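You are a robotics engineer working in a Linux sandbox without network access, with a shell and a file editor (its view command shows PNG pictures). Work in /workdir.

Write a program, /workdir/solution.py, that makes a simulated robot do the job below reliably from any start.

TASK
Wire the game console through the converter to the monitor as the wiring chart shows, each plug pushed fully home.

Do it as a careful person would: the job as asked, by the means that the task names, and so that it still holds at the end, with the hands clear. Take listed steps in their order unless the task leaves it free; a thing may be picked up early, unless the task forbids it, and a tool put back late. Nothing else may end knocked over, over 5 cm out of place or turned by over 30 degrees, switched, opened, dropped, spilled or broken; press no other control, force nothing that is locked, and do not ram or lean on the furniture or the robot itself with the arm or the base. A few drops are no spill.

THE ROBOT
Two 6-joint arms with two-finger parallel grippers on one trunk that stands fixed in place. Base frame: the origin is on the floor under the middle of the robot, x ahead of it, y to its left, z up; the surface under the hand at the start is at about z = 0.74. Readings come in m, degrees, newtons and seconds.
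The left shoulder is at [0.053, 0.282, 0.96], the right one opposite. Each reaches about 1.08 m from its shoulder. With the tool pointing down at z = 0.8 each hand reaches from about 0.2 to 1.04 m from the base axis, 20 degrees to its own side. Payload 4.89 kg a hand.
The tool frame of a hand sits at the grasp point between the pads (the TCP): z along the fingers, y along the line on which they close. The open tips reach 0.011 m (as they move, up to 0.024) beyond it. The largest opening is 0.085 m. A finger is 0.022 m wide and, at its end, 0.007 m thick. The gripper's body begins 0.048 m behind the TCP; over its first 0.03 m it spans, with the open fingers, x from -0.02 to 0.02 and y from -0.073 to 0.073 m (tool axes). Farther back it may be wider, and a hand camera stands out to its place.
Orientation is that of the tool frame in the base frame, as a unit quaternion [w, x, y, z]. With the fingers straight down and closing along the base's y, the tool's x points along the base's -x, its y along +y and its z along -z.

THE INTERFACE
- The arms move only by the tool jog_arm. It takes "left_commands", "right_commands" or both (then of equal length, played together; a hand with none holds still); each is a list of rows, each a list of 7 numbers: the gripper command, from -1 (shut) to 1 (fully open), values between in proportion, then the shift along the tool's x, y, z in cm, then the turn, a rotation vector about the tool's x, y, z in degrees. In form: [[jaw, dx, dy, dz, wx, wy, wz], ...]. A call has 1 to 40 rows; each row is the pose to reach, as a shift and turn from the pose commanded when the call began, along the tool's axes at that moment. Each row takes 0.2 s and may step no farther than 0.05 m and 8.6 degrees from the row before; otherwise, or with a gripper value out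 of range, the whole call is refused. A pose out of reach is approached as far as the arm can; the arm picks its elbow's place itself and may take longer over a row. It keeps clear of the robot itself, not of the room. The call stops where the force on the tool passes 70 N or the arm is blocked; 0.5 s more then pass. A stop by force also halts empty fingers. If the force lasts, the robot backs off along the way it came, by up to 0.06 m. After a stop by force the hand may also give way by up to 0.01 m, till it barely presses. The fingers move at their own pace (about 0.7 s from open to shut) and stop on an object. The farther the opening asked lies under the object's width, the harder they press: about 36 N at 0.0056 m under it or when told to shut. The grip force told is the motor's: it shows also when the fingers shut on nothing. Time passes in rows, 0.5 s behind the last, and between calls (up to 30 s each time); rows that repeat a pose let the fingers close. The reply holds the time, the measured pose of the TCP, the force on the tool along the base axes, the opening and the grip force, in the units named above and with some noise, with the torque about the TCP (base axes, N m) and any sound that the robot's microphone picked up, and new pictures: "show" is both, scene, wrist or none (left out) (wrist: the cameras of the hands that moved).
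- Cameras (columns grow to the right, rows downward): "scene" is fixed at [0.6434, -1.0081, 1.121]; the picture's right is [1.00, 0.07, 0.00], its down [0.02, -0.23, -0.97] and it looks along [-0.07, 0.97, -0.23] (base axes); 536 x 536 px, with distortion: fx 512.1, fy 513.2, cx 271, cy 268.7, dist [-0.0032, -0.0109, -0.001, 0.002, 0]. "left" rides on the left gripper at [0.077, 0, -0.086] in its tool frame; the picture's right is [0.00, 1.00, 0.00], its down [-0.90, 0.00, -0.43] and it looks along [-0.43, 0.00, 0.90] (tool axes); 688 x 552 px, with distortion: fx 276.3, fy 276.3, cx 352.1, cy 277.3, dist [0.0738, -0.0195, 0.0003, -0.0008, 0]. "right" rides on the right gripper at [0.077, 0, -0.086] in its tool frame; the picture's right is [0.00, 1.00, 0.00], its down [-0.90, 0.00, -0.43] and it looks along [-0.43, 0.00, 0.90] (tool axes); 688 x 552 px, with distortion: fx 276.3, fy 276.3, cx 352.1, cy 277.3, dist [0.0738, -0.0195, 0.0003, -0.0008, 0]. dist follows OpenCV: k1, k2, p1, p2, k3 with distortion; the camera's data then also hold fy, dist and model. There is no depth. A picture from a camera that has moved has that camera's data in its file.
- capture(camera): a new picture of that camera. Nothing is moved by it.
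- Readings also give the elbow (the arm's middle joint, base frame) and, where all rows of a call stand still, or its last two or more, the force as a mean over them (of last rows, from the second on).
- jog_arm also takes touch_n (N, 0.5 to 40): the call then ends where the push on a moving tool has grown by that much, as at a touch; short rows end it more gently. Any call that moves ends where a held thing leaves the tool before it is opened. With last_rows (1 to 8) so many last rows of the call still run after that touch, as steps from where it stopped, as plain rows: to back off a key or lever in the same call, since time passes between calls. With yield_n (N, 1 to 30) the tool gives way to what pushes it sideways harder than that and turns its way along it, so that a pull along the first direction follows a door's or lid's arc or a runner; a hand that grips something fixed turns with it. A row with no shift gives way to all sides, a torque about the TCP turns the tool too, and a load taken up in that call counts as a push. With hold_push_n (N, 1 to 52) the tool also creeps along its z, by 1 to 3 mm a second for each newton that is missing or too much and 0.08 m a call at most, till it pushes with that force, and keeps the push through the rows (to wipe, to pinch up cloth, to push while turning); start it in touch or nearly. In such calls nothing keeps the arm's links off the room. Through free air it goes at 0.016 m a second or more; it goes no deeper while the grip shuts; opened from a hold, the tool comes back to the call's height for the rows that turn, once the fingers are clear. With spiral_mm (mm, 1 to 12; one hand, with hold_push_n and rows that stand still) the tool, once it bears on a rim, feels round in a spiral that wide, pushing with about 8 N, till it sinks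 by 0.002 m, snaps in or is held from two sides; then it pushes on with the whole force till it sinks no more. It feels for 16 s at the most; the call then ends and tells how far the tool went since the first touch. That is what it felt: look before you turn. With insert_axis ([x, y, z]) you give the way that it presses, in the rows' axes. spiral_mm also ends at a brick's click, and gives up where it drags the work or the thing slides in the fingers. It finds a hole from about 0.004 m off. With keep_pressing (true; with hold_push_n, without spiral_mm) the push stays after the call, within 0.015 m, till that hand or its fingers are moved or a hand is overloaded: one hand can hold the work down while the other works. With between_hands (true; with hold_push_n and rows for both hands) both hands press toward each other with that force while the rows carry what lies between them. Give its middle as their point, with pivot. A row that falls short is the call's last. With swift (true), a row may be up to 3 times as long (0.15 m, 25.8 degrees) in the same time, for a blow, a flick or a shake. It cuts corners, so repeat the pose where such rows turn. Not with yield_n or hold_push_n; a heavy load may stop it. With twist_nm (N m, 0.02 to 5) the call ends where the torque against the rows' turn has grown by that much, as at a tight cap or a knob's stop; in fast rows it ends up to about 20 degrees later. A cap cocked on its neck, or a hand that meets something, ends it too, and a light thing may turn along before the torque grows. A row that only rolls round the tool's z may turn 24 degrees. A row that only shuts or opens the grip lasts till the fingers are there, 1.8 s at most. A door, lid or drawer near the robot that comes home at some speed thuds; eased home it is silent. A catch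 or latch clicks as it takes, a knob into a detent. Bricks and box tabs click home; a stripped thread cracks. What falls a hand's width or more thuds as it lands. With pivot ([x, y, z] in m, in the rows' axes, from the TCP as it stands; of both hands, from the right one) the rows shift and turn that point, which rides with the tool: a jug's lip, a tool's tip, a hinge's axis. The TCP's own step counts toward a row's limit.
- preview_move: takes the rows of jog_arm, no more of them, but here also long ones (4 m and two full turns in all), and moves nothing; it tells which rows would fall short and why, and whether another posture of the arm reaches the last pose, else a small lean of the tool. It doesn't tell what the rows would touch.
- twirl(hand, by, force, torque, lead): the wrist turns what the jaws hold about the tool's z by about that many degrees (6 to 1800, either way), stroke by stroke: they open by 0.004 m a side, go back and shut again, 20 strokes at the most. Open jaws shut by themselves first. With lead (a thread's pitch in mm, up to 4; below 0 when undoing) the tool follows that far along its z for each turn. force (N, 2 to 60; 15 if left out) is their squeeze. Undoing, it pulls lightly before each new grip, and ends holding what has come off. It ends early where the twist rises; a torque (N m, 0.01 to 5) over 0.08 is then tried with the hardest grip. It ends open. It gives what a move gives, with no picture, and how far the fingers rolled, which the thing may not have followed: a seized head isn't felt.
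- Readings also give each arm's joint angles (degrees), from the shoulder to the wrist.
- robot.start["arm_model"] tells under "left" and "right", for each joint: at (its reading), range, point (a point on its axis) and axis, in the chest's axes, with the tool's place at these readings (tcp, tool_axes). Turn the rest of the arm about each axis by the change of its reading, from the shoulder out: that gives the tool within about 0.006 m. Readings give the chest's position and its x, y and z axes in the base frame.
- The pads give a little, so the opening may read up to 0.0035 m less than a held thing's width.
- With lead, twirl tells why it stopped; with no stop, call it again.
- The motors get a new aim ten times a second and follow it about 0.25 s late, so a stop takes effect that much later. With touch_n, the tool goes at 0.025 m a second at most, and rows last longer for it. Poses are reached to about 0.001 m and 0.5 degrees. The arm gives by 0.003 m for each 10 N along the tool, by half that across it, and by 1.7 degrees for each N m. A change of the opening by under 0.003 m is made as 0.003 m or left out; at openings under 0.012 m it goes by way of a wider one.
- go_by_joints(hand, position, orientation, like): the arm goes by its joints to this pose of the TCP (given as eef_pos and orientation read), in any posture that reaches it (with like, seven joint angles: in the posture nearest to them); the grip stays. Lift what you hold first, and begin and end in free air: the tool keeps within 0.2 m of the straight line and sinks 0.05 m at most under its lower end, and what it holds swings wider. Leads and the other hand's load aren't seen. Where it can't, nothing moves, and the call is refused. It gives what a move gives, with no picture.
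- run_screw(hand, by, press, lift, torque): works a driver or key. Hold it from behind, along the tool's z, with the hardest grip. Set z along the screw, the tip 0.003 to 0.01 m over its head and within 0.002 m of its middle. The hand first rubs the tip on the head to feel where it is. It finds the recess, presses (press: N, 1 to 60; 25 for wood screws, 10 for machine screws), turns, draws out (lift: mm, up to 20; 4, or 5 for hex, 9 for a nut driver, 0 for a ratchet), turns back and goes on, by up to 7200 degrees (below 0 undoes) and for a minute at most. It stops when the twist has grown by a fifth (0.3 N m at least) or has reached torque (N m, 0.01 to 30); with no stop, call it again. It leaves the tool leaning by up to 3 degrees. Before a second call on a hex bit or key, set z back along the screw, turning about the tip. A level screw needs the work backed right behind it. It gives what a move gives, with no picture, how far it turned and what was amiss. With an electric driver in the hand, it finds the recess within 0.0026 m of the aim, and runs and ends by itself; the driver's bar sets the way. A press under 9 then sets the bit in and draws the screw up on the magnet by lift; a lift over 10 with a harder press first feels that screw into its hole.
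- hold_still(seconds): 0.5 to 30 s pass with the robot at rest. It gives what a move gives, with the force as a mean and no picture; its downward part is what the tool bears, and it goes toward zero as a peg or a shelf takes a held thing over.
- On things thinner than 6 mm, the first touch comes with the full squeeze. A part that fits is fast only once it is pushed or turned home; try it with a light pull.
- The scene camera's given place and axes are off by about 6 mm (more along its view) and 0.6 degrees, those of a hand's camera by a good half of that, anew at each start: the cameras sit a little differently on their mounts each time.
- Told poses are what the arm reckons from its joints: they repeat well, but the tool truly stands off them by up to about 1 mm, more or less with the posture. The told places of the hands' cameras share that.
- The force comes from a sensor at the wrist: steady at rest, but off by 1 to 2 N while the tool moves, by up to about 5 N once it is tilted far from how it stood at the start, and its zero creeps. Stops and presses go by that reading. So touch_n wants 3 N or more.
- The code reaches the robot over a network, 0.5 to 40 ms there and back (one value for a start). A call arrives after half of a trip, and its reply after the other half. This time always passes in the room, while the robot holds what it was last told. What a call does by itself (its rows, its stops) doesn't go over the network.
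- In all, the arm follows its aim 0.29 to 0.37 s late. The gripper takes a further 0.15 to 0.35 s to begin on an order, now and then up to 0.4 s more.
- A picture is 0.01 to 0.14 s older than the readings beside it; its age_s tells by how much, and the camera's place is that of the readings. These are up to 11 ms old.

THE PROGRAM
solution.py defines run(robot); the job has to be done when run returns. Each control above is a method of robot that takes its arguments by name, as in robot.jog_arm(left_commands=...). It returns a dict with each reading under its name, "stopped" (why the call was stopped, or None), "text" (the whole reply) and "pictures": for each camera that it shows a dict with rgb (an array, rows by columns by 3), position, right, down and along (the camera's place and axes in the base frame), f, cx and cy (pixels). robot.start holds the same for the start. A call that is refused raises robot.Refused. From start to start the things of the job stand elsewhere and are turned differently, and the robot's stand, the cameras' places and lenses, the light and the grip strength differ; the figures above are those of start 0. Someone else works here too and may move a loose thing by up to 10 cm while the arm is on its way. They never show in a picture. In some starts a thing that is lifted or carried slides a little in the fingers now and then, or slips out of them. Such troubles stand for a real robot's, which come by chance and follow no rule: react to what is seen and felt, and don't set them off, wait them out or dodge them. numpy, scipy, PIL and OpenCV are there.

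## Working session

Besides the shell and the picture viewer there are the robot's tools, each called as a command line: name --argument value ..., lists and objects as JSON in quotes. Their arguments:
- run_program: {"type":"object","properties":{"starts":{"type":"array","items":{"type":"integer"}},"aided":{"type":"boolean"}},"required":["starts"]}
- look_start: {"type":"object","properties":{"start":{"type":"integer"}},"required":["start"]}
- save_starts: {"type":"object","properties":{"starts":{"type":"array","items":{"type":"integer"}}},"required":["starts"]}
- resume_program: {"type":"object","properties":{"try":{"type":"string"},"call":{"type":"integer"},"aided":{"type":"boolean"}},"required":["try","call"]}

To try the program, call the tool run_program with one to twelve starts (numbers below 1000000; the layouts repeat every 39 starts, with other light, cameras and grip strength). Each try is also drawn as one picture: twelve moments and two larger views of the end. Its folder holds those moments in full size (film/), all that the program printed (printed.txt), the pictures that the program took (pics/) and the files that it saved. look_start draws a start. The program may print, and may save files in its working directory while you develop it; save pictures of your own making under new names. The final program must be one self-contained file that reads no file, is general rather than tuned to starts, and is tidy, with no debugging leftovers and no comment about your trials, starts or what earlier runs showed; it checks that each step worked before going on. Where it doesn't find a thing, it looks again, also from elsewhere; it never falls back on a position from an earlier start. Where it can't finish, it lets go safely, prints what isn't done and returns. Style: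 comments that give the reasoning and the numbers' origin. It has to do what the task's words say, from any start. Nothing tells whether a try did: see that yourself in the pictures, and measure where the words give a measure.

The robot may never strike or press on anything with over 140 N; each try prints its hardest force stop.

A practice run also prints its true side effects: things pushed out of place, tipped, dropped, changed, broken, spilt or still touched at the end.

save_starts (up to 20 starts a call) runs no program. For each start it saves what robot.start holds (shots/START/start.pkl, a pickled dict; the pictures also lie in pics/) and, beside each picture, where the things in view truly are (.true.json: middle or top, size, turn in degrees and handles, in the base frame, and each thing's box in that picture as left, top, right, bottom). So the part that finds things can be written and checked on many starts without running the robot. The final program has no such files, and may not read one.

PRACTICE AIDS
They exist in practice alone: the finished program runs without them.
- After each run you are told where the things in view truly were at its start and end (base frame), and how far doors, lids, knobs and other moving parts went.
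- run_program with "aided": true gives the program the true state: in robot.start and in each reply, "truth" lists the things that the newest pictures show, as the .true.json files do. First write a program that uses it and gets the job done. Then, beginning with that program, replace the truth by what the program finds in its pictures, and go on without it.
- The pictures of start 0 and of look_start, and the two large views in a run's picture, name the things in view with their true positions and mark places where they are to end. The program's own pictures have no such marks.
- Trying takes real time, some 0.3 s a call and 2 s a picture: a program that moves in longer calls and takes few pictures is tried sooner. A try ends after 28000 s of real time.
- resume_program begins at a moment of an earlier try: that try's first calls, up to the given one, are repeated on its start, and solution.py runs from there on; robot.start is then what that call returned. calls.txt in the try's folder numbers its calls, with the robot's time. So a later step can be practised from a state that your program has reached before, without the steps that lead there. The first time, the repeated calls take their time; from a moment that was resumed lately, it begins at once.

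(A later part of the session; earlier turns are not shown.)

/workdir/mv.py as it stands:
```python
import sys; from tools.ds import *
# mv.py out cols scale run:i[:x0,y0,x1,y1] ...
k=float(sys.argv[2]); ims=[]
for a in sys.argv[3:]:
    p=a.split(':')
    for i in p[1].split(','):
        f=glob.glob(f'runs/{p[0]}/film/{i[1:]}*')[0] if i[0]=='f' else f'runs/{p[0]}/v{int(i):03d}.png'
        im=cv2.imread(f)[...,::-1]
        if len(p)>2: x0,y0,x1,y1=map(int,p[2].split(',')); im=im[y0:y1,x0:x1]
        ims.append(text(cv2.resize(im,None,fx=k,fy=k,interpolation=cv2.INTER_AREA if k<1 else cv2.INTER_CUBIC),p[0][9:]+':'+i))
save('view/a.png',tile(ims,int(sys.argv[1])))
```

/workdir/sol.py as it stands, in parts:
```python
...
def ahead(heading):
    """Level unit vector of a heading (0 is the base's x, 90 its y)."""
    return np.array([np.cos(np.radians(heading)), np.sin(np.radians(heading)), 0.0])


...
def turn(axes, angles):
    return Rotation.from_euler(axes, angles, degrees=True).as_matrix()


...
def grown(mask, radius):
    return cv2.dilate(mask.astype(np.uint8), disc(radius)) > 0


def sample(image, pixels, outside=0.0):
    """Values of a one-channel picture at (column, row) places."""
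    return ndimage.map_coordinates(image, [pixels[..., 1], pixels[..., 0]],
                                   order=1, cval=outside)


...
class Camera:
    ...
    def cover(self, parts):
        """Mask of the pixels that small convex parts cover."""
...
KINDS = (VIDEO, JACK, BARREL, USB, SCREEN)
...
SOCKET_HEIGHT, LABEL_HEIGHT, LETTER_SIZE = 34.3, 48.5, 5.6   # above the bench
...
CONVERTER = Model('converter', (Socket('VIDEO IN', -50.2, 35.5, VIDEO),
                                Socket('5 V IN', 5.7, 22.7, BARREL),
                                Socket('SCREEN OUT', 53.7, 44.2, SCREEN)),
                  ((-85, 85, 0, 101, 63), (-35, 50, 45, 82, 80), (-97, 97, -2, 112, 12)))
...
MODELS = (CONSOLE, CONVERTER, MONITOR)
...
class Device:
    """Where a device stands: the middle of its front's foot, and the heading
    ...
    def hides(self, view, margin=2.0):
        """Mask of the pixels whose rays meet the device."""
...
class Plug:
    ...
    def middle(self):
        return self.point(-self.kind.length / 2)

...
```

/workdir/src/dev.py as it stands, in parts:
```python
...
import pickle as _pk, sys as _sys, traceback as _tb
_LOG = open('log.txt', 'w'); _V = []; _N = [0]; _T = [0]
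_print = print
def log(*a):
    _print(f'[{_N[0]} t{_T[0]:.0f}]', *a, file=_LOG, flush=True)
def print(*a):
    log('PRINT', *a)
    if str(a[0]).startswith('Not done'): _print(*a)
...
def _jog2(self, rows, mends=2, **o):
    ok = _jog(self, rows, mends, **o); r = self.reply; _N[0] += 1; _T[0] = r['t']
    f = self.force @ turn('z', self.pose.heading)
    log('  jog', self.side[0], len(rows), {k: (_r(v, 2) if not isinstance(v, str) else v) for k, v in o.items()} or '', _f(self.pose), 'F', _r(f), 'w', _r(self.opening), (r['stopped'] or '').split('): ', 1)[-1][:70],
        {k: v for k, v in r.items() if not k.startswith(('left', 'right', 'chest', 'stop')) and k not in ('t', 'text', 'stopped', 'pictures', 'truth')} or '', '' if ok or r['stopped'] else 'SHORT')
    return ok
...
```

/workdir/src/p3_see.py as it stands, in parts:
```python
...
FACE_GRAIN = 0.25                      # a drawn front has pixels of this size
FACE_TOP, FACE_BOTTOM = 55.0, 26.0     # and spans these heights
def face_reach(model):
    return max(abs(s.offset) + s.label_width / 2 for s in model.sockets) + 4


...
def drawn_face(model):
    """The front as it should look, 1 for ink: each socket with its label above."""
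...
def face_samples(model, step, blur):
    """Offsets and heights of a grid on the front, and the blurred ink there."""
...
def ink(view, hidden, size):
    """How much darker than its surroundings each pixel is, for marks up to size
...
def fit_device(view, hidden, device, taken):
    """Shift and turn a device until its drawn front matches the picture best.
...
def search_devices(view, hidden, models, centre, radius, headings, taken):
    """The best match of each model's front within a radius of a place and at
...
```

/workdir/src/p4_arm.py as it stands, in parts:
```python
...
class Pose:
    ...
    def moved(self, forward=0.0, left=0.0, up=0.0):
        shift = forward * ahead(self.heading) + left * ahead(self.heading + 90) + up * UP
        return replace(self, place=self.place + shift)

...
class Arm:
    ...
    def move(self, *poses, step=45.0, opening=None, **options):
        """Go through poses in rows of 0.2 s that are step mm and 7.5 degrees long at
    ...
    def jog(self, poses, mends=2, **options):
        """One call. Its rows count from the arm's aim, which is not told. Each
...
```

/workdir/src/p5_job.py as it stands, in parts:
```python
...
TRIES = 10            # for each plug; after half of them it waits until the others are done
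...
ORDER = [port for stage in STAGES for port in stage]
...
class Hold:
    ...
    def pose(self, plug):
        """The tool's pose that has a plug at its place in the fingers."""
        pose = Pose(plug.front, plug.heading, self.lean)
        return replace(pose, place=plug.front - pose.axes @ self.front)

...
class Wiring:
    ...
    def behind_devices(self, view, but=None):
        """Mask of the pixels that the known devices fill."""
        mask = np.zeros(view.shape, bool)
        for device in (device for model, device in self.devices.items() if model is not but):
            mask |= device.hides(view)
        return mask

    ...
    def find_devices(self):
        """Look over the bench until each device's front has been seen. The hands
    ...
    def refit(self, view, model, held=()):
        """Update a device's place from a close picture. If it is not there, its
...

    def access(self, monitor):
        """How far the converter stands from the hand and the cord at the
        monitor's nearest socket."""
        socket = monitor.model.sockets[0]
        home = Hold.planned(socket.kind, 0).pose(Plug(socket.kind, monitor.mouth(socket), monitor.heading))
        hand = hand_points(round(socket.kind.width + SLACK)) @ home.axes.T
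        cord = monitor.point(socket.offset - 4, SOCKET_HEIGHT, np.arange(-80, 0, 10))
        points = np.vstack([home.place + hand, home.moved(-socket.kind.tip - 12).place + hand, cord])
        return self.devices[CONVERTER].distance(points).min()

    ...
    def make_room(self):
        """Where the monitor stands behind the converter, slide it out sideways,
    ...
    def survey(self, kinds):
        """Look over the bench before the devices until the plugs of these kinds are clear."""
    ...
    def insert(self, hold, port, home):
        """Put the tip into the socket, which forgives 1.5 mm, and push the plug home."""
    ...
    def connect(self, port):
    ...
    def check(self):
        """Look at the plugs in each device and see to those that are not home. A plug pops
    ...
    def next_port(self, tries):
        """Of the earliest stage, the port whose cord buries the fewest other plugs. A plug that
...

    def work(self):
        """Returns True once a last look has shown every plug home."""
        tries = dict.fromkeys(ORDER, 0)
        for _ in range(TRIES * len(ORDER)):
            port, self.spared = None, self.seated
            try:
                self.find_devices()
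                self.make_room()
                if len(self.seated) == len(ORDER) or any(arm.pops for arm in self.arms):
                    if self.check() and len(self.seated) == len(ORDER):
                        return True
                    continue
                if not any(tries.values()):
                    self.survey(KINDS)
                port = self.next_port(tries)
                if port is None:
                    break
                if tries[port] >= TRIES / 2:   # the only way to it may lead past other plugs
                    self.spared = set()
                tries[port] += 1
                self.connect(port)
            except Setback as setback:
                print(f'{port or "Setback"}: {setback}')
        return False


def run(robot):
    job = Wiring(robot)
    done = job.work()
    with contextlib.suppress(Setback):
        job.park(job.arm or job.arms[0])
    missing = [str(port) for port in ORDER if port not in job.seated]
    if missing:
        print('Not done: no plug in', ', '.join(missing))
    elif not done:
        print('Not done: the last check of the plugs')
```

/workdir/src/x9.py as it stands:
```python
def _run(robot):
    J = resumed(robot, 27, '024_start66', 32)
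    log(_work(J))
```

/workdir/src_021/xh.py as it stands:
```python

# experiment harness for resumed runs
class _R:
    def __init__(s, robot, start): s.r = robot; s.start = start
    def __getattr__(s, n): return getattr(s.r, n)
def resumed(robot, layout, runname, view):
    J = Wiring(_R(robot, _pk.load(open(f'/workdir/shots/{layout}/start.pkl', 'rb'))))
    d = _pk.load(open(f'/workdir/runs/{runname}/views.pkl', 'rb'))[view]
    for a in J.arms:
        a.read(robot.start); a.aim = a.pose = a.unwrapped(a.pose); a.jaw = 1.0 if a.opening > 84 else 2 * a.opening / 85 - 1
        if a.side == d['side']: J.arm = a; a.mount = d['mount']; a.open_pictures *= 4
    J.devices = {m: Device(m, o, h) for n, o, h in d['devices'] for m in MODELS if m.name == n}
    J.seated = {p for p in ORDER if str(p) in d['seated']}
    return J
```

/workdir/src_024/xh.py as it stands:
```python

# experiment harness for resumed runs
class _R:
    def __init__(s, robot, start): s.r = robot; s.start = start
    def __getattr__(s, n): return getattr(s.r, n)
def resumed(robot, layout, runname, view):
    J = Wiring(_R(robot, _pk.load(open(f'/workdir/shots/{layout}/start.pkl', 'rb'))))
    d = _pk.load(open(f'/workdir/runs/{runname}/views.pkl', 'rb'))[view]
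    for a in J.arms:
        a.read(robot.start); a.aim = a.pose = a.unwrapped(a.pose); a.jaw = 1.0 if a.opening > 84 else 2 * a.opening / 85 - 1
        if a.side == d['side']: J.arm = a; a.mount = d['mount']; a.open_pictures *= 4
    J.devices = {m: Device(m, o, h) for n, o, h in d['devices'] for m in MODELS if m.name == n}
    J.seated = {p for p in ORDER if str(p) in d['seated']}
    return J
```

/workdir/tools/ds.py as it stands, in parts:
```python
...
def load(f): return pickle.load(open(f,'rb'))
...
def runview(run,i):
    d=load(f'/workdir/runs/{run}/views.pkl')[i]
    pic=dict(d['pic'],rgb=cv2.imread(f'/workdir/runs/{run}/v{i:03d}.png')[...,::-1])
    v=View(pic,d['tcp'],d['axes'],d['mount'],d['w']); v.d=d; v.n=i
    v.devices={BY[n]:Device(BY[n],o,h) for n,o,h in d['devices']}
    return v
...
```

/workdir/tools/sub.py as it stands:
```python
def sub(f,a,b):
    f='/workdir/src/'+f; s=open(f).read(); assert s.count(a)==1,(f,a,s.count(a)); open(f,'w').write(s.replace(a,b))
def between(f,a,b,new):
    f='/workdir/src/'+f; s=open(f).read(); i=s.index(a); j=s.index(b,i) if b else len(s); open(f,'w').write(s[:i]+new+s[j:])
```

```bash
cd /workdir && sed -n 1,133p src/p3_see.py; grep -n "def find_devices" -A26 src/p5_job.py; python mv.py 4 0.46 030_start66:0,1,2,6
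```

```text
# ------------------------------------------------------------ finding devices

FACE_GRAIN = 0.25                      # a drawn front has pixels of this size
FACE_TOP, FACE_BOTTOM = 55.0, 26.0     # and spans these heights


def face_reach(model):
    return max(abs(s.offset) + s.label_width / 2 for s in model.sockets) + 4


@functools.lru_cache
def drawn_face(model):
    """The front as it should look, 1 for ink: each socket with its label above."""
    reach = face_reach(model)
    face = Image.new('L', (round(2 * reach / FACE_GRAIN), round((FACE_TOP - FACE_BOTTOM) / FACE_GRAIN)))
    font = ImageFont.load_default(60)

    def box(offset, height, size):
        return [round(v / FACE_GRAIN) for v in (reach + offset - size[0] / 2, FACE_TOP - height - size[1] / 2, *size)]

    for socket in model.sockets:
        words = Image.new('L', (600, 100))
        ImageDraw.Draw(words).text((10, 10), socket.label, 255, font, stroke_width=1.5)
        x, y, w, h = box(socket.offset, LABEL_HEIGHT, (socket.label_width, LETTER_SIZE))
        face.paste(words.crop(words.getbbox()).resize((w, h)), (x, y))
        x, y, w, h = box(socket.offset, SOCKET_HEIGHT, socket.kind.mouth)
        draw = ImageDraw.Draw(face)
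        (draw.ellipse if socket.kind.round else draw.rectangle)((x, y, x + w - 1, y + h - 1), 200)
    return np.asarray(face, np.float32) / 255


def face_samples(model, step, blur):
    """Offsets and heights of a grid on the front, and the blurred ink there."""
    reach = face_reach(model)
    right, height = np.meshgrid(np.arange(-reach + 1, reach - 1, step[0]),
                                np.arange(FACE_TOP - 1, FACE_BOTTOM + 1, -step[1]))
    soft = ndimage.gaussian_filter(drawn_face(model), np.array(blur)[::-1] / FACE_GRAIN)
    return right, height, sample(soft, np.stack([reach + right, FACE_TOP - height], -1) / FACE_GRAIN - 0.5)


def ink(view, hidden, size):
    """How much darker than its surroundings each pixel is, for marks up to size
    pixels thick, and where that can be told: not on the hand, a lead or what is hidden."""
    grey = view.rgb.mean(2)
    paper = cv2.morphologyEx(cv2.GaussianBlur(grey, (0, 0), 1), cv2.MORPH_CLOSE, disc(size / 2))
    tinted = sum(view.colours[c] for c in COLOURS if c != 'black') > 0.5
    known = (view.clear & ~hidden & ~grown(tinted, 1)).astype(np.float32)
    return np.clip(1 - grey / (paper + 1), 0, 0.7) * known, known


def fit_device(view, hidden, device, taken):
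    """Shift and turn a device until its drawn front matches the picture best.
    The score is their correlation; taken are the sockets that plugs hide."""
    offset = device.point(0, LABEL_HEIGHT) - view.place
    pixel = np.linalg.norm(offset) / view.matrix[0, 0]
    facing = offset @ ahead(device.heading) / np.linalg.norm(offset)
    if facing < 0.2:
        return replace(device, score=0.0)
    marks, known = ink(view, hidden, 11 / pixel + 2)

    def moved(change):
        return replace(device, origin=device.point(change[0], 0, change[1]), heading=device.heading + change[2])

    change = np.zeros(3)
    for blur, stride in ((1.6, 1.5), (0.5, 0.4)):
        across = np.hypot(blur, 0.7 * pixel)
        right, height, wanted = face_samples(device.model, (across, 1.0), (across, across / facing))
        soft = cv2.GaussianBlur(marks, (0, 0), blur / pixel)
        free = np.ones(right.shape, bool)
        for socket in taken:
            free &= (abs(right - socket.offset) > socket.kind.width / 2 + 10) | (height > LABEL_HEIGHT - 4)
        weight = free * sample(known, view.project(moved(change).point(right, height)))
        shown = (weight * wanted).sum() / (free * wanted).sum()
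        if shown < 0.15:
            return replace(device, score=0.0)
        weight /= weight.sum()
        wanted = wanted - (weight * wanted).sum()

        def mismatch(trial):
            seen = sample(soft, view.project(moved(trial).point(right, height)))
            seen -= (weight * seen).sum()
            return -(weight * seen * wanted).sum() / np.sqrt(
                ((weight * seen ** 2).sum() + 0.01 ** 2) * (weight * wanted ** 2).sum())

        best = optimize.minimize(mismatch, change, method='Nelder-Mead', options={
            'initial_simplex': change + stride * np.vstack([np.zeros(3), np.eye(3)]), 'xatol': 0.03, 'fatol': 1e-3})
        change = best.x
    return replace(moved(change), score=-best.fun, shown=shown)


def search_devices(view, hidden, models, centre, radius, headings, taken):
    """The best match of each model's front within a radius of a place and at
    the given headings. For each height on a front, the picture's ink is laid
    on the level plane of that height; a front is then a row in all these maps."""
    grain, rise = 2.0, 3.0
    pixel = np.linalg.norm(at_height(centre, TABLE) - view.place) / view.matrix[0, 0]
    marks = cv2.GaussianBlur(ink(view, hidden, 12 / pixel + 2)[0], (0, 0), 1.2 / pixel)
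    half = int((radius + 120) / grain)
    steps = np.arange(-half, half + 1) * grain
    level = at_height(centre, TABLE) + np.dstack([*np.meshgrid(steps, steps), np.zeros((len(steps),) * 2)])
    faces = {model: face_samples(model, (grain, rise), (1.8, 2.2)) for model in models}
    maps = [view.resample(marks, level + height * UP) for height in faces[models[0]][1][:, 0]]
    size = cv2.getOptimalDFTSize(len(steps))
    within = np.hypot(*np.meshgrid(steps, steps)) <= radius
    found = {model: [] for model in models}
    for heading in headings:
        axes = np.array([ahead(heading - 90), ahead(heading)])[:, :2].T
        warp = np.c_[axes, half - axes @ [half, half]]
        rows = np.array([cv2.warpAffine(m, warp, m.shape, flags=cv2.INTER_LINEAR | cv2.WARP_INVERSE_MAP) for m in maps])
        spectrum, mean, power = fft.rfft(rows, size), rows.mean(0), (rows ** 2).mean(0)
        for model, (right, _, wanted) in faces.items():
            wanted = (wanted - wanted.mean()) / (wanted.std() * wanted.size)
            count = wanted.shape[1]
            match = fft.irfft(np.einsum('hyk,hk->yk', spectrum, fft.rfft(wanted, size).conj()), size)
            match = np.roll(match, count // 2, 1)[:, :len(steps)]
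            spread = cv2.blur(power, (count, 1)) - cv2.blur(mean, (count, 1)) ** 2
            match = within * match / np.sqrt(np.maximum(spread, 0) + 0.012 ** 2)
            row, column = np.unravel_index(match.argmax(), match.shape)
            origin = (at_height(centre, TABLE) + steps[row] * ahead(heading)
                      + (steps[column] - right[0, count // 2]) * ahead(heading - 90))
            found[model].append(Device(model, origin, heading, match[row, column]))
    best = {}
    for model, guesses in found.items():
        rivals = []
        for guess in sorted(guesses, key=lambda d: -d.score):
            if len(rivals) < 3 and all(np.linalg.norm(guess.origin - d.origin) > 15 for d in rivals):
                rivals.append(guess)
        best[model] = max((fit_device(view, hidden, d, taken[model]) for d in rivals),
                          key=lambda d: d.score * min(1.0, 0.4 + d.shown))
    return best

278:    def find_devices(self):
279-        """Look over the bench until each device's front has been seen. The hands
280-        start above the work, so the search starts between them."""
281-        self.devices = {model: device for model, device in self.devices.items() if device.score > 0}
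282-        middle = at_height(sum(arm.first_pose.place for arm in self.arms) / 2, TABLE + 270)
283-        for swing, aside, back in ((0, 0, 60), (0, -150, 60), (0, 150, 60), (-35, 0, 60), (35, 0, 60),
284-                                   (0, 0, -60), (-35, -150, 0), (35, 150, 0), (0, 0, 160)):
285-            missing = [model for model in MODELS if model not in self.devices]
286-            if not missing:
287-                return
288-            pose = Pose(middle, 20 + swing, 25).moved(-back, aside)
289-            if self.devices:   # the devices stand in a row, some 220 mm apart
290-                known = self.devices.get(CONVERTER) or next(iter(self.devices.values()))
291-                along = 220 * (MODELS.index(missing[0]) - MODELS.index(known.model))
292-                pose = Pose(known.point(along, 270, -120), known.heading + swing, 25).moved(-back, aside / 2)
293-            view = self.look_from(pose)
294-            if view is not None:
295-                self.spot_devices(view)
296-        if len(self.devices) < len(MODELS):
297-            raise Setback('a device is not in sight')
298-
299-    def refit(self, view, model, held=()):
300-        """Update a device's place from a close picture. If it is not there, its
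301-        score becomes 0, and it is looked for afresh before the next step."""
302-        hidden = self.behind_devices(view, model) | grown(view.cover(held), 5)
303-        device = fit_device(view, hidden, self.devices[model], self.taken()[model])
304-        if device.score < 0.8:
```

View /workdir/view/a.png

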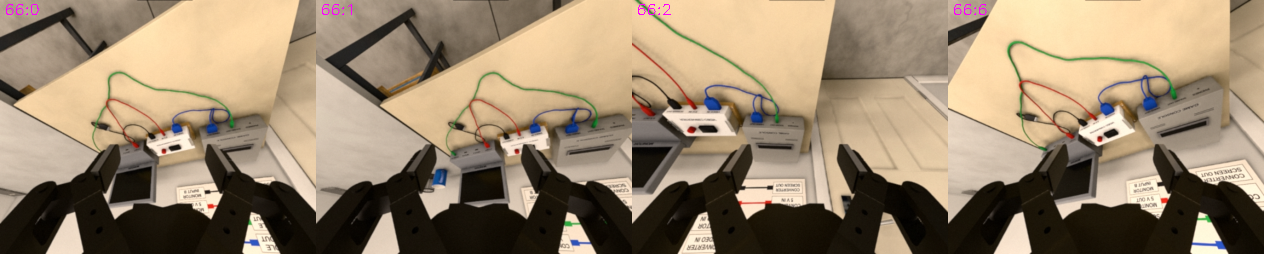

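```bash
cd /workdir && cat > /tmp/e7.py <<'EOF'
import sys; sys.path.insert(0,'/workdir/tools')
from sub import *
f='p3_see.py'
between(f,"def face_samples(","def ink(",'''def face_samples(model, step, blur, taken):
    """Offsets and heights of a grid on the front, the blurred ink there, and
    which of the samples are not hidden by the plugs in the taken sockets."""
    reach = face_reach(model)
    right, height = np.meshgrid(np.arange(-reach + 1, reach - 1, step[0]),
                                np.arange(FACE_TOP - 1, FACE_BOTTOM + 1, -step[1]))
    soft = ndimage.gaussian_filter(drawn_face(model), np.array(blur)[::-1] / FACE_GRAIN)
    free = np.ones(right.shape, bool)
    for socket in taken:
        free &= (abs(right - socket.offset) > socket.kind.width / 2 + 10) | (height > LABEL_HEIGHT - 4)
    return right, height, sample(soft, np.stack([reach + right, FACE_TOP - height], -1) / FACE_GRAIN - 0.5), free


''')
sub(f,'''        right, height, wanted = face_samples(device.model, (across, 1.0), (across, across / facing))
        soft = cv2.GaussianBlur(marks, (0, 0), blur / pixel)
        free = np.ones(right.shape, bool)
        for socket in taken:
            free &= (abs(right - socket.offset) > socket.kind.width / 2 + 10) | (height > LABEL_HEIGHT - 4)
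''','''        right, height, wanted, free = face_samples(device.model, (across, 1.0), (across, across / facing), taken)
        soft = cv2.GaussianBlur(marks, (0, 0), blur / pixel)
''')
sub(f,"face_samples(model, (grain, rise), (1.8, 2.2)) for","face_samples(model, (grain, rise), (1.8, 2.2), taken[model]) for")
between(f,"    found = {model: [] for model in models}","            row, column = np.unravel",'''    found = {model: [] for model in models}

    def slide(spectrum, pattern):
        """The sums of a pattern times the maps, for each place of its middle."""
        sums = fft.irfft(np.einsum('hyk,hk->yk', spectrum, fft.rfft(pattern.astype(np.float32), size).conj()), size)
        return np.roll(sums, pattern.shape[1] // 2, 1)[:, :len(steps)]

    for heading in headings:
        axes = np.array([ahead(heading - 90), ahead(heading)])[:, :2].T
        warp = np.c_[axes, half - axes @ [half, half]]
        rows = np.array([cv2.warpAffine(m, warp, m.shape, flags=cv2.INTER_LINEAR | cv2.WARP_INVERSE_MAP) for m in maps])
        plain, squared = fft.rfft([rows, rows ** 2], size)
        for model, (right, _, wanted, free) in faces.items():
            weight, count = free / free.sum(), free.shape[1]
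            spread = slide(squared, weight) - slide(plain, weight) ** 2
            match = slide(plain, weight * (wanted - wanted[free].mean()) / wanted[free].std())
            match = within * match / np.sqrt(np.maximum(spread, 0) + 0.012 ** 2)
''')
f='p5_job.py'
between(f,"    def refit(self, view, model, held=()):","    def access(",'''    def refit(self, view, model, held=()):
        """Update a device's place from a close picture. If it is not there, its
        score becomes 0, and it is looked for afresh before the next step."""
        hidden = self.behind_devices(view, model) | grown(view.cover(held), 5)
        device = fit_device(view, hidden, self.devices[model], self.taken()[model])
        if device.score < 0.8 and model is CONVERTER:   # it is screwed down, so the picture is at fault
            return True
        if device.score < 0.8:
            device = search_devices(view, hidden, [model], device.origin, 130,
                                    device.heading + np.arange(-30, 31, 2), self.taken())[model]
            if device.score < 0.88 or device.shown < 0.45:
                device = replace(self.devices[model], score=0.0)
        self.devices[model] = device
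        return device.score > 0

''')
between(f,"    def work(self):","def run(robot):",'''    def work(self):
        """Returns True once a last look has shown every plug home."""
        tries = dict.fromkeys(ORDER, 0)
        others = 0   # setbacks that were not about one plug
        for _ in range(TRIES * len(ORDER)):
            port, self.spared = None, self.seated
            try:
                self.find_devices()
                self.make_room()
                if len(self.seated) == len(ORDER) or any(arm.pops for arm in self.arms):
                    if self.check() and len(self.seated) == len(ORDER):
                        return True
                    continue
                if not any(tries.values()):
                    self.survey(KINDS)
                port = self.next_port(tries)
                if port is None:
                    break
                if tries[port] >= TRIES / 2:   # the only way to it may lead past other plugs
                    self.spared = set()
                tries[port] += 1
                self.connect(port)
            except Setback as setback:
                print(f'{port or "Setback"}: {setback}')
                others += port is None
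                if others == TRIES:
                    break
        return False


''')
sub('dev.py',"    f = self.force @ turn('z', self.pose.heading)\n","    if _N[0] > _MAX[0]: raise RuntimeError('too many calls')\n    f = self.force @ turn('z', self.pose.heading)\n")
sub('dev.py',"_T = [0]\n","_T = [0]; _MAX = [520]\n")
sub('xh.py',"Device(m, o, h) for","Device(m, o, h, 0.9, 0.9) for")
sub('xh.py',"    return J\n","    _MAX[0] = 130\n    return J\n")
EOF
python /tmp/e7.py; ./build.sh; cat > tools/t44.py <<'EOF'
from ds import *
import time
P={str(p):p for p in ORDER}
def go(run,i,ref):
    v=runview(run,i); seated=[P[s] for s in v.d['seated']]
    taken={m:[p.socket for p in seated if p.model is m] for m in MODELS}
    facing=v.d['pose'][1]; t=time.time(); out=[]
    for m in MODELS:
        hidden=np.zeros(v.shape,bool)
        for k,d in ref.items():
            if k is not m: hidden|=d.hides(v)
        d=search_devices(v,hidden,[m],v.place+300*ahead(facing),420,facing+np.arange(-60,61,2),taken)[m]
        out.append(f'{m.name[:4]} {np.linalg.norm(d.origin-ref[m].origin):5.1f} s{d.score:.2f} v{d.shown:.2f}')
    print(run,i,' | '.join(out),round(time.time()-t,1),flush=True)
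ref=runview('024_start66',32).devices
for i in (0,1,2,3,4,6,7,9): go('030_start66',i,ref)
for run in ('028_start108','028_start115','028_start78','028_start53','028_start44'):
    n=len(load(f'runs/{run}/views.pkl')); ref=runview(run,n-2).devices
    go(run,n-2,ref)
EOF
timeout 500 python tools/t44.py
```

```text
030_start66 0 cons   2.8 s0.93 v0.99 | conv   1.4 s0.87 v0.96 | moni   2.3 s0.94 v0.46 15.9
030_start66 1 cons   2.7 s0.91 v0.99 | conv   0.9 s0.90 v1.00 | moni   2.4 s0.96 v1.00 14.8
030_start66 2 cons   3.5 s0.94 v0.99 | conv   1.3 s0.86 v0.78 | moni 569.9 s0.48 v0.70 15.5
030_start66 3 cons   3.2 s0.93 v0.99 | conv   2.5 s0.81 v0.73 | moni 273.7 s0.42 v0.96 16.3
030_start66 4 cons   3.3 s0.94 v0.99 | conv   0.6 s0.89 v0.98 | moni 656.2 s0.41 v0.77 15.4
030_start66 6 cons   3.1 s0.94 v0.99 | conv   1.8 s0.84 v0.89 | moni  83.2 s0.55 v0.64 15.4
030_start66 7 cons   3.9 s0.92 v0.98 | conv   1.0 s0.89 v1.00 | moni   1.7 s0.94 v0.37 14.4
030_start66 9 cons   2.5 s0.92 v0.98 | conv   0.6 s0.90 v1.00 | moni   1.8 s0.96 v1.00 15.3
028_start108 35 cons   1.2 s0.88 v0.98 | conv   1.2 s0.88 v1.00 | moni   2.5 s0.93 v0.47 14.6
028_start115 26 cons   0.8 s0.92 v1.00 | conv   0.6 s0.90 v1.00 | moni   0.6 s0.90 v1.00 14.4
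028_start78 23 cons   0.6 s0.89 v0.99 | conv   0.9 s0.87 v1.00 | moni   0.1 s0.91 v1.00 13.7
028_start53 27 cons   0.7 s0.89 v0.99 | conv   0.7 s0.88 v1.00 | moni   0.9 s0.91 v0.64 13.2
028_start44 24 cons   0.3 s0.90 v0.99 | conv   0.1 s0.90 v1.00 | moni   0.4 s0.92 v0.74 12.5
```

```bash
cd /workdir && ./build.sh src/dev.py src/xh.py src/x9.py
```

```text
(no output)
```

resume_program --try "024_start66" --call 209

```text
start 66: the program ran to its end; ended at 820 s after 131 calls; force stops 0; side effects: none; picture: runs/031_start66/film.png
truly, at the start (base frame, m): video lead middle [0.647, 0.132, 0.743]; video lead plug middle [0.644, -0.008, 0.747], turned -168.0 degrees; video lead plug middle [0.706, 0.005, 0.747], turned -168.0 degrees; sound lead middle [0.583, -0.051, 0.742]; sound lead plug middle [0.68, -0.252, 0.746], turned -148.0 degrees; sound lead plug middle [0.718, -0.229, 0.746], turned -148.0 degrees; power lead middle [0.747, -0.181, 0.743]; power lead plug middle [0.638, -0.117, 0.746], turned 51.0 degrees; power lead plug middle [0.666, -0.084, 0.745], turned 50.0 degrees; screen lead middle [0.913, -0.133, 0.742]; screen lead plug middle [0.775, -0.104, 0.745], turned 69.0 degrees; screen lead plug middle [0.79, -0.063, 0.745], turned 69.0 degrees; game console middle [0.73, 0.276, 0.774], turned -51.0 degrees; light switch rocker middle [0.908, 0.342, 1.193], turned to 7.0 degrees (shut -7.0, open 7.0); door lever middle [0.644, 0.66, 1.021], turned to -0.0 degrees (shut 0.0, open 40.0)
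truly, at the end (base frame, m): video lead middle [0.644, 0.129, 0.751]; video lead plug middle [0.72, 0.046, 0.774], turned -45.0 degrees; video lead plug middle [0.677, 0.163, 0.775], turned -48.0 degrees; sound lead middle [0.695, -0.076, 0.751]; sound lead plug middle [0.986, -0.183, 0.774], turned -49.0 degrees; sound lead plug middle [0.64, 0.216, 0.774], turned -49.0 degrees; power lead middle [0.741, -0.115, 0.755]; power lead plug middle [0.874, -0.058, 0.774], turned -49.0 degrees; screen lead middle [0.855, -0.14, 0.75]; screen lead plug middle [0.796, -0.024, 0.774], turned -45.0 degrees; screen lead plug middle [0.941, -0.212, 0.753], turned -63.0 degrees; rig monitor middle [0.997, -0.062, 0.852], turned -49.0 degrees; door lever middle [0.644, 0.66, 1.021], turned to -0.0 degrees (shut 0.0, open 40.0); door middle [0.44, 0.864, 0.999], turned to 0.0 degrees (shut 0.0, open 100.0); mug middle [1.294, -0.205, 0.787], turned 175.0 degrees
truly, parts that move: light switch rocker turns from -7 (shut) to 7 (open) degrees: 7 at the start, 7 to 7 on the way, 7 at the end; door lever turns from 0 (shut) to 40 (open) degrees: -0 at the start, -0 to -0 on the way, -0 at the end; door turns from 0 (shut) to 100 (open) degrees: 0 at the start, 0 to 0 on the way, 0 at the end
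^^^^
  File "solution.py", line 1081, in go
    return arm.move(start, *([middle] if bulge else []), end, pose, opening=opening, **options)
           ~~~~~~~~^^^^^^^^^^^^^^^^^^^^^^^^^^^^^^^^^^^^^^^^^^^^^^^^^^^^^^^^^^^^^^^^^^^^^^^^^^^^
  File "solution.py", line 802, in move
    if not self.jog(path[:count] + [path[count - 1]], **options):
           ~~~~~~~~^^^^^^^^^^^^^^^^^^^^^^^^^^^^^^^^^^^^^^^^^^^^^
  File "solution.py", line 1772, in _jog2
    if _N[0] > _MAX[0]: raise RuntimeError('too many calls')
                        ^^^^^^^^^^^^^^^^^^^^^^^^^^^^^^^^^^^^
RuntimeError: too many calls

t 819.7 seated 7
```

```bash
cd /workdir; ./sm '031*' | cut -c1-900; ./lg 031_start66 0 45 150 | grep -v "note_plugs" | head -64
```

```text
66(27):  |2 moni.INPUT v1 c20 FETCH v2 c22 [plug stood on edge] |23 moni.INPUT v4 v5 c32 [plug stood on edge] |36 moni.INPUT v7 v8 FETCH v9 c26 [plug stood on edge] |60 moni.INPUT v11 v12 c34 [plug slipped in fingers] |79 moni.INPUT v15 v16 v17 c201 FETCH v18 v19 c20 freecord [device is no longer there] |113 moni.INPUT v23 c112 [plug slipped in fingers] |130 moni.INPUT if _N[0] > _MAX[0]: raise RuntimeError('too many calls') RuntimeError: too many calls
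[1] r 8 P[663,-81,1011.0] h44.9 l10.1 F [0,-0,-0.8] w 84.8 
[2] VIEW 0 look_from
[2] next_port -> monitor INPUT B
[3] r 8 P[843,-169,831.9] h72.0 l-0.1 F [0,-0,0.2] w 31.2 
[4] VIEW 1 inspect
[4] clutter <screen [833,-186.3] h74 s0.93> 20
[4] plan_fetch -> (right P[829,-200,767.5] h74.0 l0.0 21.00 [-9,17,0.0])
[5] r 5 P[829,-200,783.8] h74.2 l-0.1 F [0,-0,-0.1] w 31.2 
[6] r 6 T7 P[829,-200,767.3] h74.2 l-0.1 F [0,-0,-0.4] w 31.2 
[7] r 1 P[829,-200,767.2] h74.2 l-0.1 F [0,-0,-0.2] w 20.0 
[8] r 4 T7 P[819,-183,777.2] h74.2 l-0.0 F [-0,-0,-0.4] w 20.0 
[9] r 4 T6 P[819,-183,767.2] h74.2 l-0.1 F [-0,-0,0.1] w 20.0 
[10] r 1 P[819,-183,767.2] h74.2 l-0.1 F [-0,-0,0.2] w 30.8 
[11] r 4 P[818,-186,827.3] h74.2 l-0.0 F [-0,-0,-0.4] w 30.8 
[12] r 4 P[829,-149,832.1] h74.2 l-0.1 F [-0,-0,-0.4] w 30.8 
[13] VIEW 2 inspect
[13] clutter <screen [821,-172.3] h68 s0.90> 0
[13] approach -> (<screen [821,-172.3] h68 s0.90> H(screen l10 [-14,0,25.6]))
[14] r 6 P[814,-190,784.0] h67.8 l10.2 F [0,-0,-0.2] w 30.8 
[15] r 5 T7 P[814,-189,768.1] h67.8 l10.2 F [0,-0,-0.2] w 30.8 
[16] r 1 P[814,-190,769.1] h67.8 l10.1 F [-0,0,3.3] w 11.2 
[17] r 3 T10 P[814,-190,824.8] h67.8 l10.2 F [0,-0,-1.4] w 11.2 
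[18] r 15 T10 P[814,-189,838.3] h157.8 l9.9 F [-0,0,-0.1] w 10.8 
[19] VIEW 3 lay_down
[19] clutter <screen [797,-182.4] h158 s1.00> 22
[20] r 5 T10 P[849,-194,793.2] h157.8 l9.9 F [-0,0,0.0] w 10.8 
[21] r 8 T6 P[849,-194,773.6] h157.8 l9.9 F [-1,-0,1.6] w 10.8 TOUCH
[22] r 1 P[849,-194,773.7] h157.8 l9.9 F [-0,-0,0.3] w 30.8 
[23] r 4 P[852,-195,833.9] h157.8 l9.9 F [-0,-0,-0.5] w 30.8 
[23] lay_down -> None
[23] PRINT monitor INPUT B: the plug stood on edge
[23] next_port -> monitor INPUT B
[24] r 5 P[813,-179,832.2] h157.7 l0.1 F [-0,-0,0.3] w 30.8 
[25] VIEW 4 inspect
[26] r 10 P[828,-168,832.2] h110.0 l0.1 F [-0,-0,0.3] w 30.8 
[27] VIEW 5 inspect
[27] clutter <screen [844,-183.0] h95 s0.66> 0
[27] approach -> (<screen [844,-183.0] h95 s0.66> H(screen l10 [-14,0,25.6]))
[28] r 7 P[846,-201,783.9] h95.1 l10.2 F [-0,-0,0.2] w 30.8 
[29] r 5 T7 P[846,-201,768.1] h95.1 l10.1 F [0,-1,-0.2] w 30.8 
[30] r 1 P[846,-201,768.0] h95.1 l10.1 F [-0,-1,-0.5] w 11.2 
[31] VIEW 6 lay_down
[31] clutter <screen [844,-182.6] h95 s1.00> 32
[32] r 3 T10 P[846,-202,825.0] h95.1 l10.1 F [0,-0,-0.9] w 10.8 
[33] r 7 T10 P[935,-168,793.3] h95.1 l10.1 F [-0,-0,-0.3] w 10.8 
[34] r 8 T6 P[935,-169,768.3] h95.1 l10.1 F [-0,-0,0.2] w 10.8 
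[35] r 1 P[935,-169,768.3] h95.1 l10.1 F [0,-0,-0.1] w 30.8 
[36] r 4 P[936,-172,827.9] h95.1 l10.1 F [-0,-1,-0.4] w 30.8 
[36] lay_down -> None
[36] PRINT monitor INPUT B: the plug stood on edge
[36] next_port -> monitor INPUT B
[37] r 4 P[932,-129,832.2] h95.2 l15.0 F [0,-0,-0.6] w 30.8 
[38] VIEW 7 inspect
[39] r 11 P[907,-175,832.3] h138.9 l-0.0 F [-0,0,0.0] w 30.8 
[40] VIEW 8 inspect
[40] clutter <screen [921,-186.9] h137 s0.65> 0
[40] plan_fetch -> (right P[932,-197,767.5] h137.0 l0.0 21.00 [-40,-1,0.0])
[41] r 5 P[932,-196,783.4] h136.9 l0.1 F [-0,-0,0.0] w 30.8 
[42] r 5 T7 P[932,-197,767.2] h136.9 l-0.0 F [-0,-0,0.2] w 30.8 
[43] r 1 P[932,-197,767.2] h136.9 l-0.0 F [-0,-0,0.4] w 11.2 
[44] r 6 T7 P[892,-198,777.7] h136.9 l-0.0 F [-0,-0,-0.1] w 11.2 
[45] r 4 T6 P[892,-198,767.4] h136.9 l-0.0 F [-0,-0,0.6] w 11.2 
```

```bash
cd /workdir && python mv.py 6 0.62 031_start66:0,1,2,3,4,5,7,8,9,10,11,12,13,14,15,16,17,18,19,20,21,22,23,24:175,20,515,400
```

```text
(no output)
```

View /workdir/view/a.png

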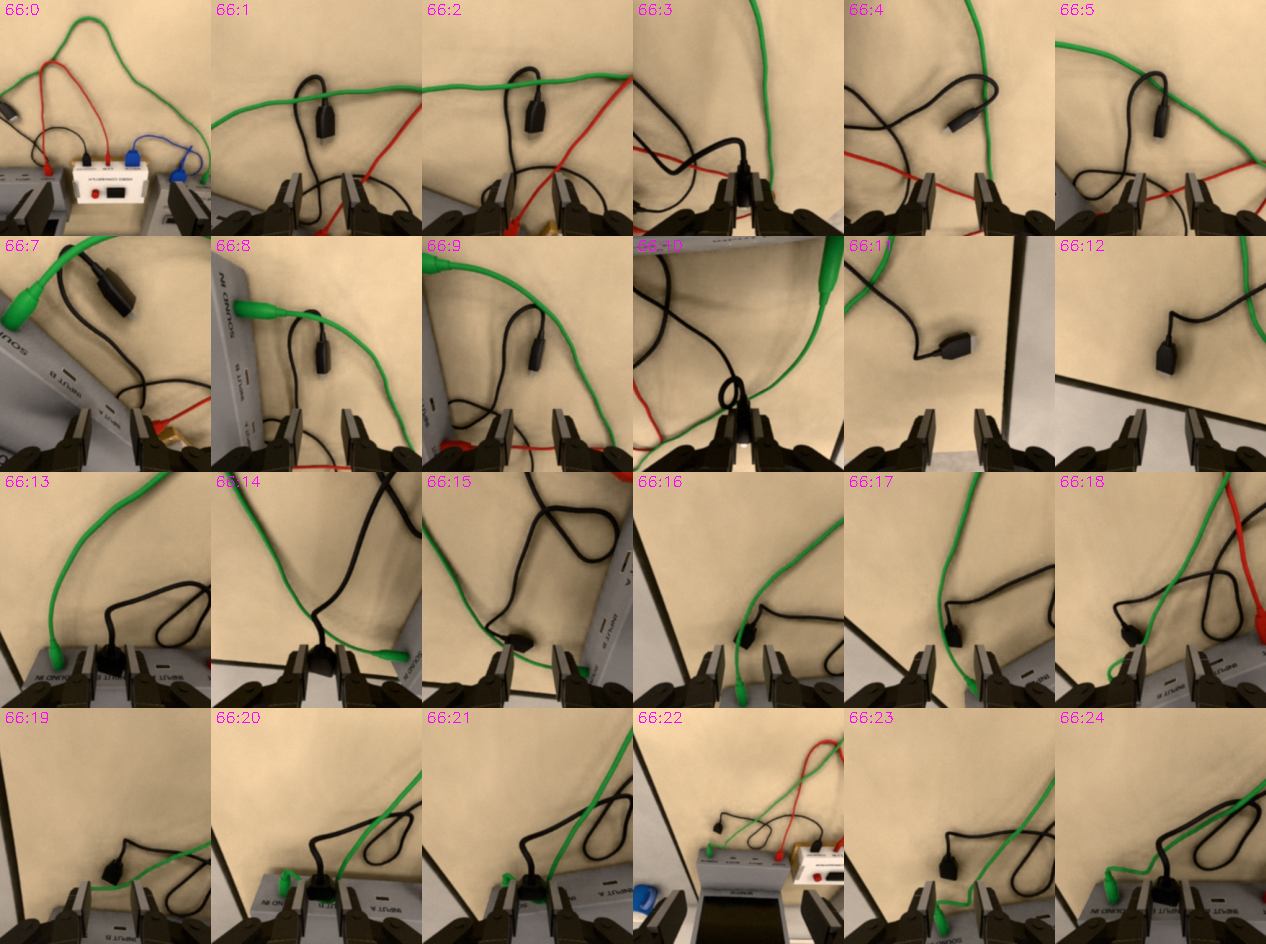

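```bash
cd /workdir && ./lg 031_start66 66 130 150 | grep -v "note_plugs\|clutter\|VIEW" | grep -v "^\[[0-9]*\] r [0-9]* P" | cut -c1-150 | head -64
```

```text
[66] r 6 T7 P[888,-320,768.1] h-37.2 l9.8 F [0,0,-0.3] w 30.8 
[70] r 11 {'touch_n': 25,'last_rows': 2.0} P[888,-321,766.3] h-37.0 l10.0 F [0,0,-0.1] w 22.0 
[70] pick -> H(screen l10 [-18,-0,8.1])
[71] r 3 T7 P[889,-320,825.0] h-37.0 l10.0 F [-0,0,-0.7] w 22.0 
[72] r 15 T7 P[936,-173,823.9] h45.8 l11.9 F [0,-0,-0.7] w 22.0 
[73] offset -> (0.40 -10.87 0.69)
[74] r 15 T10 P[919,-225,835.6] h-36.9 l10.2 F [-0,0,-0.2] w 22.0 
[76] r 5 T10 P[947,-203,774.9] h-36.9 l9.7 F [0,0,-0.5] w 22.0 
[77] r 8 T6 P[947,-203,766.2] h-36.9 l9.7 F [0,0,1.1] w 22.0 TOUCH
[79] lay_down -> None
[79] PRINT monitor INPUT B: the plug slipped in the fingers
[79] next_port -> monitor INPUT B
[85] plan_fetch -> (right P[947,-222,767.5] h16.0 l0.0 21.00 [-19,67,0.0])
[87] r 5 T7 P[947,-222,767.8] h15.9 l0.1 F [0,0,0.0] w 30.8 
[89] r 9 T7 P[929,-155,777.3] h15.9 l0.1 F [1,-2,-0.1] w 22.0 
[90] r 4 T6 P[928,-155,767.6] h15.9 l0.1 F [0,-2,0.5] w 22.0 
[96] approach -> (<screen [950,-182.0] h29 s0.76> H(screen l10 [-14,0,25.6]))
[98] r 5 T7 P[933,-191,769.0] h28.9 l10.0 F [0,-2,2.6] w 31.6 
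[99] pick -> H(screen l10 [-14,0,29.5])
[100] r 3 T7 P[933,-192,772.3] h28.8 l10.2 F [0,-0,0.0] w 22.0 TOUCH
[101] r 6 T7 P[932,-190,794.7] h28.9 l9.7 F [0,0,-0.7] w 21.6 TOUCH
[102] r 2 T9 P[934,-192,824.0] h28.8 l9.6 F [1,-3,-4.0] w 22.0 
[103] r 5 T9 P[937,-183,837.5] h42.5 l10.6 F [-2,-6,-7.9] w 21.6 TOUCH
[103] free_cord -> None
[104] r 3 T11 P[936,-174,847.6] h45.6 l11.8 F [-4,-8,-7.2] w 21.6 
[105] offset -> (0.44 0.82 -1.41)
[105] search_devices -> <monitor [949,-92.9] h41.7 s0.81 v0.34>
[105] refit <monitor [950,-118.7] h45.8 s0.90 v0.90> -> False <monitor [950,-118.7] h45.8 s0.00 v0.90>
[106] r 5 T10 P[934,-178,839.4] h28.9 l9.7 F [-0,-5,-6.1] w 21.6 
[108] r 4 T10 P[929,-194,803.5] h29.1 l10.2 F [0,0,-0.4] w 21.2 TOUCH
[109] r 9 T6 P[928,-194,772.1] h29.1 l10.2 F [0,0,0.9] w 21.2 
[111] lay_down -> None
[111] PRINT monitor INPUT B: the device is no longer there
[113] search_devices -> <monitor [941,-110.8] h41.3 s0.96 v1.00>
[113] next_port -> monitor INPUT B
[115] approach -> (<screen [944,-196.5] h30 s0.82> H(screen l10 [-14,0,25.6]))
[117] r 5 T7 P[928,-206,768.5] h29.7 l10.0 F [0,-0,1.7] w 30.4 
[121] r 11 {'touch_n': 25,'last_rows': 2.0} P[927,-206,767.7] h29.8 l10.1 F [-0,0,4.1] w 22.0 
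[121] pick -> H(screen l10 [-17,0,9.4])
[122] r 3 T7 P[927,-206,824.9] h29.9 l9.9 F [0,0,-1.2] w 21.6 
[123] r 5 T7 P[922,-164,825.4] h41.3 l12.0 F [0,-0,-0.5] w 21.6 
[124] offset -> (0.37 -14.88 0.69)
[125] r 5 T10 P[924,-178,836.2] h29.8 l10.1 F [0,-0,-0.2] w 21.6 
[127] r 5 T10 P[942,-209,776.9] h29.8 l10.1 F [0,0,-0.1] w 21.6 
[128] r 8 T6 P[942,-209,767.9] h29.8 l10.1 F [0,-0,0.9] w 21.6 TOUCH
[130] lay_down -> None
[130] PRINT monitor INPUT B: the plug slipped in the fingers
[130] next_port -> monitor INPUT B
```

```bash
cd /workdir && head -3 runs/031_start66/calls.txt; wc -l runs/031_start66/calls.txt; cat > src/x10.py <<'EOF'
def _run(robot):
    J = resumed(robot, 34, '028_start112', 3); arm = J.arm; arm.jaw = -1.0
    z = arm.pose.place[2]
    for k in range(4):
        a = arm.aim
        arm.jog([arm.aim.moved(up=up) for up in (*range(-2, -31, -2), -22, -14)], touch_n=25, last_rows=2)
        log(arm.reply['text'].split('stops so far')[-1][-400:], 'dz', arm.pose.place[2] - z)
        arm.move(arm.aim.moved(up=10), touch_n=7)
        arm.move(a.moved(0, 15 * k, 10)); arm.move(a.moved(0, 15 * k, 0), step=4)
EOF
./build.sh src/dev.py src/xh.py src/x10.py
```

```text
1 2.8 s jog_arm
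2 5.1 s jog_arm
3 6.2 s jog_arm
340 runs/031_start66/calls.txt
```

resume_program --try "028_start112" --call 19

```text
start 112: the program ran to its end; ended at 70 s after 16 calls; force stops 4, the hardest at 70 N; side effects: rig sound a is still touched; picture: runs/032_start112/film.png
truly, at the start (base frame, m): video lead middle [0.408, -0.073, 0.742]; video lead plug middle [0.41, -0.213, 0.747], turned -166.0 degrees; video lead plug middle [0.472, -0.198, 0.747], turned -166.0 degrees; sound lead middle [0.262, -0.119, 0.74]; sound lead plug middle [0.253, -0.342, 0.746], turned -177.0 degrees; sound lead plug middle [0.298, -0.34, 0.746], turned -177.0 degrees; power lead middle [0.473, -0.452, 0.742]; power lead plug middle [0.416, -0.348, 0.746], turned 9.0 degrees; power lead plug middle [0.454, -0.321, 0.745], turned 19.0 degrees; screen lead middle [0.462, -0.562, 0.743]; screen lead plug middle [0.412, -0.425, 0.745], turned 12.0 degrees; screen lead plug middle [0.461, -0.424, 0.745], turned 13.0 degrees; rig monitor middle [0.607, -0.611, 0.852], turned -92.0 degrees; game console middle [0.635, -0.16, 0.774], turned -90.0 degrees; light switch rocker middle [0.834, -0.25, 1.193], turned to 7.0 degrees (shut -7.0, open 7.0)
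truly, at the end (base frame, m): video lead middle [0.408, -0.073, 0.742]; video lead plug middle [0.41, -0.213, 0.747], turned -166.0 degrees; video lead plug middle [0.472, -0.198, 0.747], turned -166.0 degrees; sound lead middle [0.277, -0.105, 0.74]; sound lead plug middle [0.342, -0.295, 0.748], turned -175.0 degrees; sound lead plug middle [0.288, -0.34, 0.746], turned 175.0 degrees; power lead middle [0.473, -0.452, 0.742]; power lead plug middle [0.416, -0.348, 0.746], turned 9.0 degrees; power lead plug middle [0.454, -0.321, 0.745], turned 19.0 degrees; screen lead middle [0.462, -0.562, 0.743]; screen lead plug middle [0.412, -0.425, 0.745], turned 12.0 degrees; screen lead plug middle [0.461, -0.424, 0.745], turned 13.0 degrees; game console middle [0.635, -0.16, 0.774], turned -90.0 degrees; rig monitor middle [0.607, -0.611, 0.852], turned -92.0 degrees
truly, parts that move: light switch rocker turns from -7 (shut) to 7 (open) degrees: 7 at the start, 7 to 7 on the way, 7 at the end
t 70.4 seated 0
```

```bash
cd /workdir && cut -c1-260 runs/032_start112/log.txt | grep -v "^right\|^left\|^chest" | head -40
```

```text
[1 t48]   jog r 17 {'touch_n': 25.0, 'last_rows': 2.0} P[250.3, -285.1, 768.2] h-87.0 l29.6 F [2.0, 1.3, -0.1] w 11.7 the force on the tool passed its limit at 70 N (the readings are from  {'a touch in row 5; it went on from row 16': ''} 
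[1 t48] : 1, the hardest at 70 N
stopped in row 16 (right hand): the force on the tool passed its limit at 70 N (the readings are from after the stop); the commanded pose is now the measured one dz 0.0
[2 t48]   jog r 2 {'touch_n': 7.0} P[250.7, -284.9, 768.1] h-87.0 l29.7 F [-0.2, 1.5, 2.1] w 11.7 the force on the tool passed its limit at 70 N (the readings are from   
[3 t49]   jog r 2  P[250.0, -286.2, 766.7] h-86.8 l29.8 F [1.1, 2.8, 0.4] w 11.7 the force on the tool passed its limit at 70 N (the readings are from   
[4 t50]   jog r 2  P[251.1, -285.1, 767.9] h-87.0 l29.6 F [-0.2, 3.3, 1.7] w 11.7 the force on the tool passed its limit at 70 N (the readings are from   
[5 t52]   jog r 17 {'touch_n': 25.0, 'last_rows': 2.0} P[250.2, -285.9, 782.5] h-86.9 l29.8 F [1.2, 0.9, -0.5] w 11.7  {'a touch in row 5; it went on from row 16': ''} SHORT
[5 t52] : 4, the hardest at 70 N dz 14.299999999999955
[6 t54]   jog r 2 {'touch_n': 7.0} P[250.1, -285.7, 792.1] h-86.9 l29.8 F [0.9, 0.8, -0.6] w 11.7   
[7 t55]   jog r 2  P[266.1, -284.6, 777.9] h-87.3 l29.5 F [1.2, 1.1, 0.4] w 11.7   
[8 t56]   jog r 4  P[266.3, -284.6, 768.3] h-87.3 l29.4 F [1.6, 1.6, 0.3] w 11.7   
[9 t59]   jog r 17 {'touch_n': 25.0, 'last_rows': 2.0} P[266.2, -284.7, 782.1] h-87.3 l29.9 F [1.5, 1.7, -1.5] w 11.7  {'a touch in row 6; it went on from row 16': ''} SHORT
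[9 t59] : 4, the hardest at 70 N dz 13.899999999999977
[10 t61]   jog r 2 {'touch_n': 7.0} P[265.8, -284.9, 792.2] h-87.3 l29.9 F [1.1, 1.3, -0.9] w 11.7   
[11 t62]   jog r 2  P[296.5, -282.5, 777.9] h-86.6 l29.2 F [1.4, 0.7, -0.1] w 11.7   
[12 t63]   jog r 4  P[297.0, -282.3, 769.9] h-86.5 l29.5 F [0.8, 2.4, 4.0] w 11.7   
[13 t66]   jog r 17 {'touch_n': 25.0, 'last_rows': 2.0} P[296.1, -282.6, 782.2] h-87.1 l29.2 F [1.2, 0.8, -0.9] w 11.7  {'a touch in row 7; it went on from row 16': ''} SHORT
[13 t66] : 4, the hardest at 70 N dz 14.0
[14 t68]   jog r 2 {'touch_n': 7.0} P[296.5, -282.8, 792.2] h-87.1 l29.2 F [0.9, 1.4, -0.7] w 11.7   
[15 t69]   jog r 3  P[341.1, -280.3, 778.1] h-86.7 l29.5 F [1.2, 0.3, -0.8] w 11.7   
[16 t70]   jog r 4  P[341.0, -280.3, 768.3] h-86.7 l29.5 F [1.1, 1.2, -0.4] w 11.7   
```

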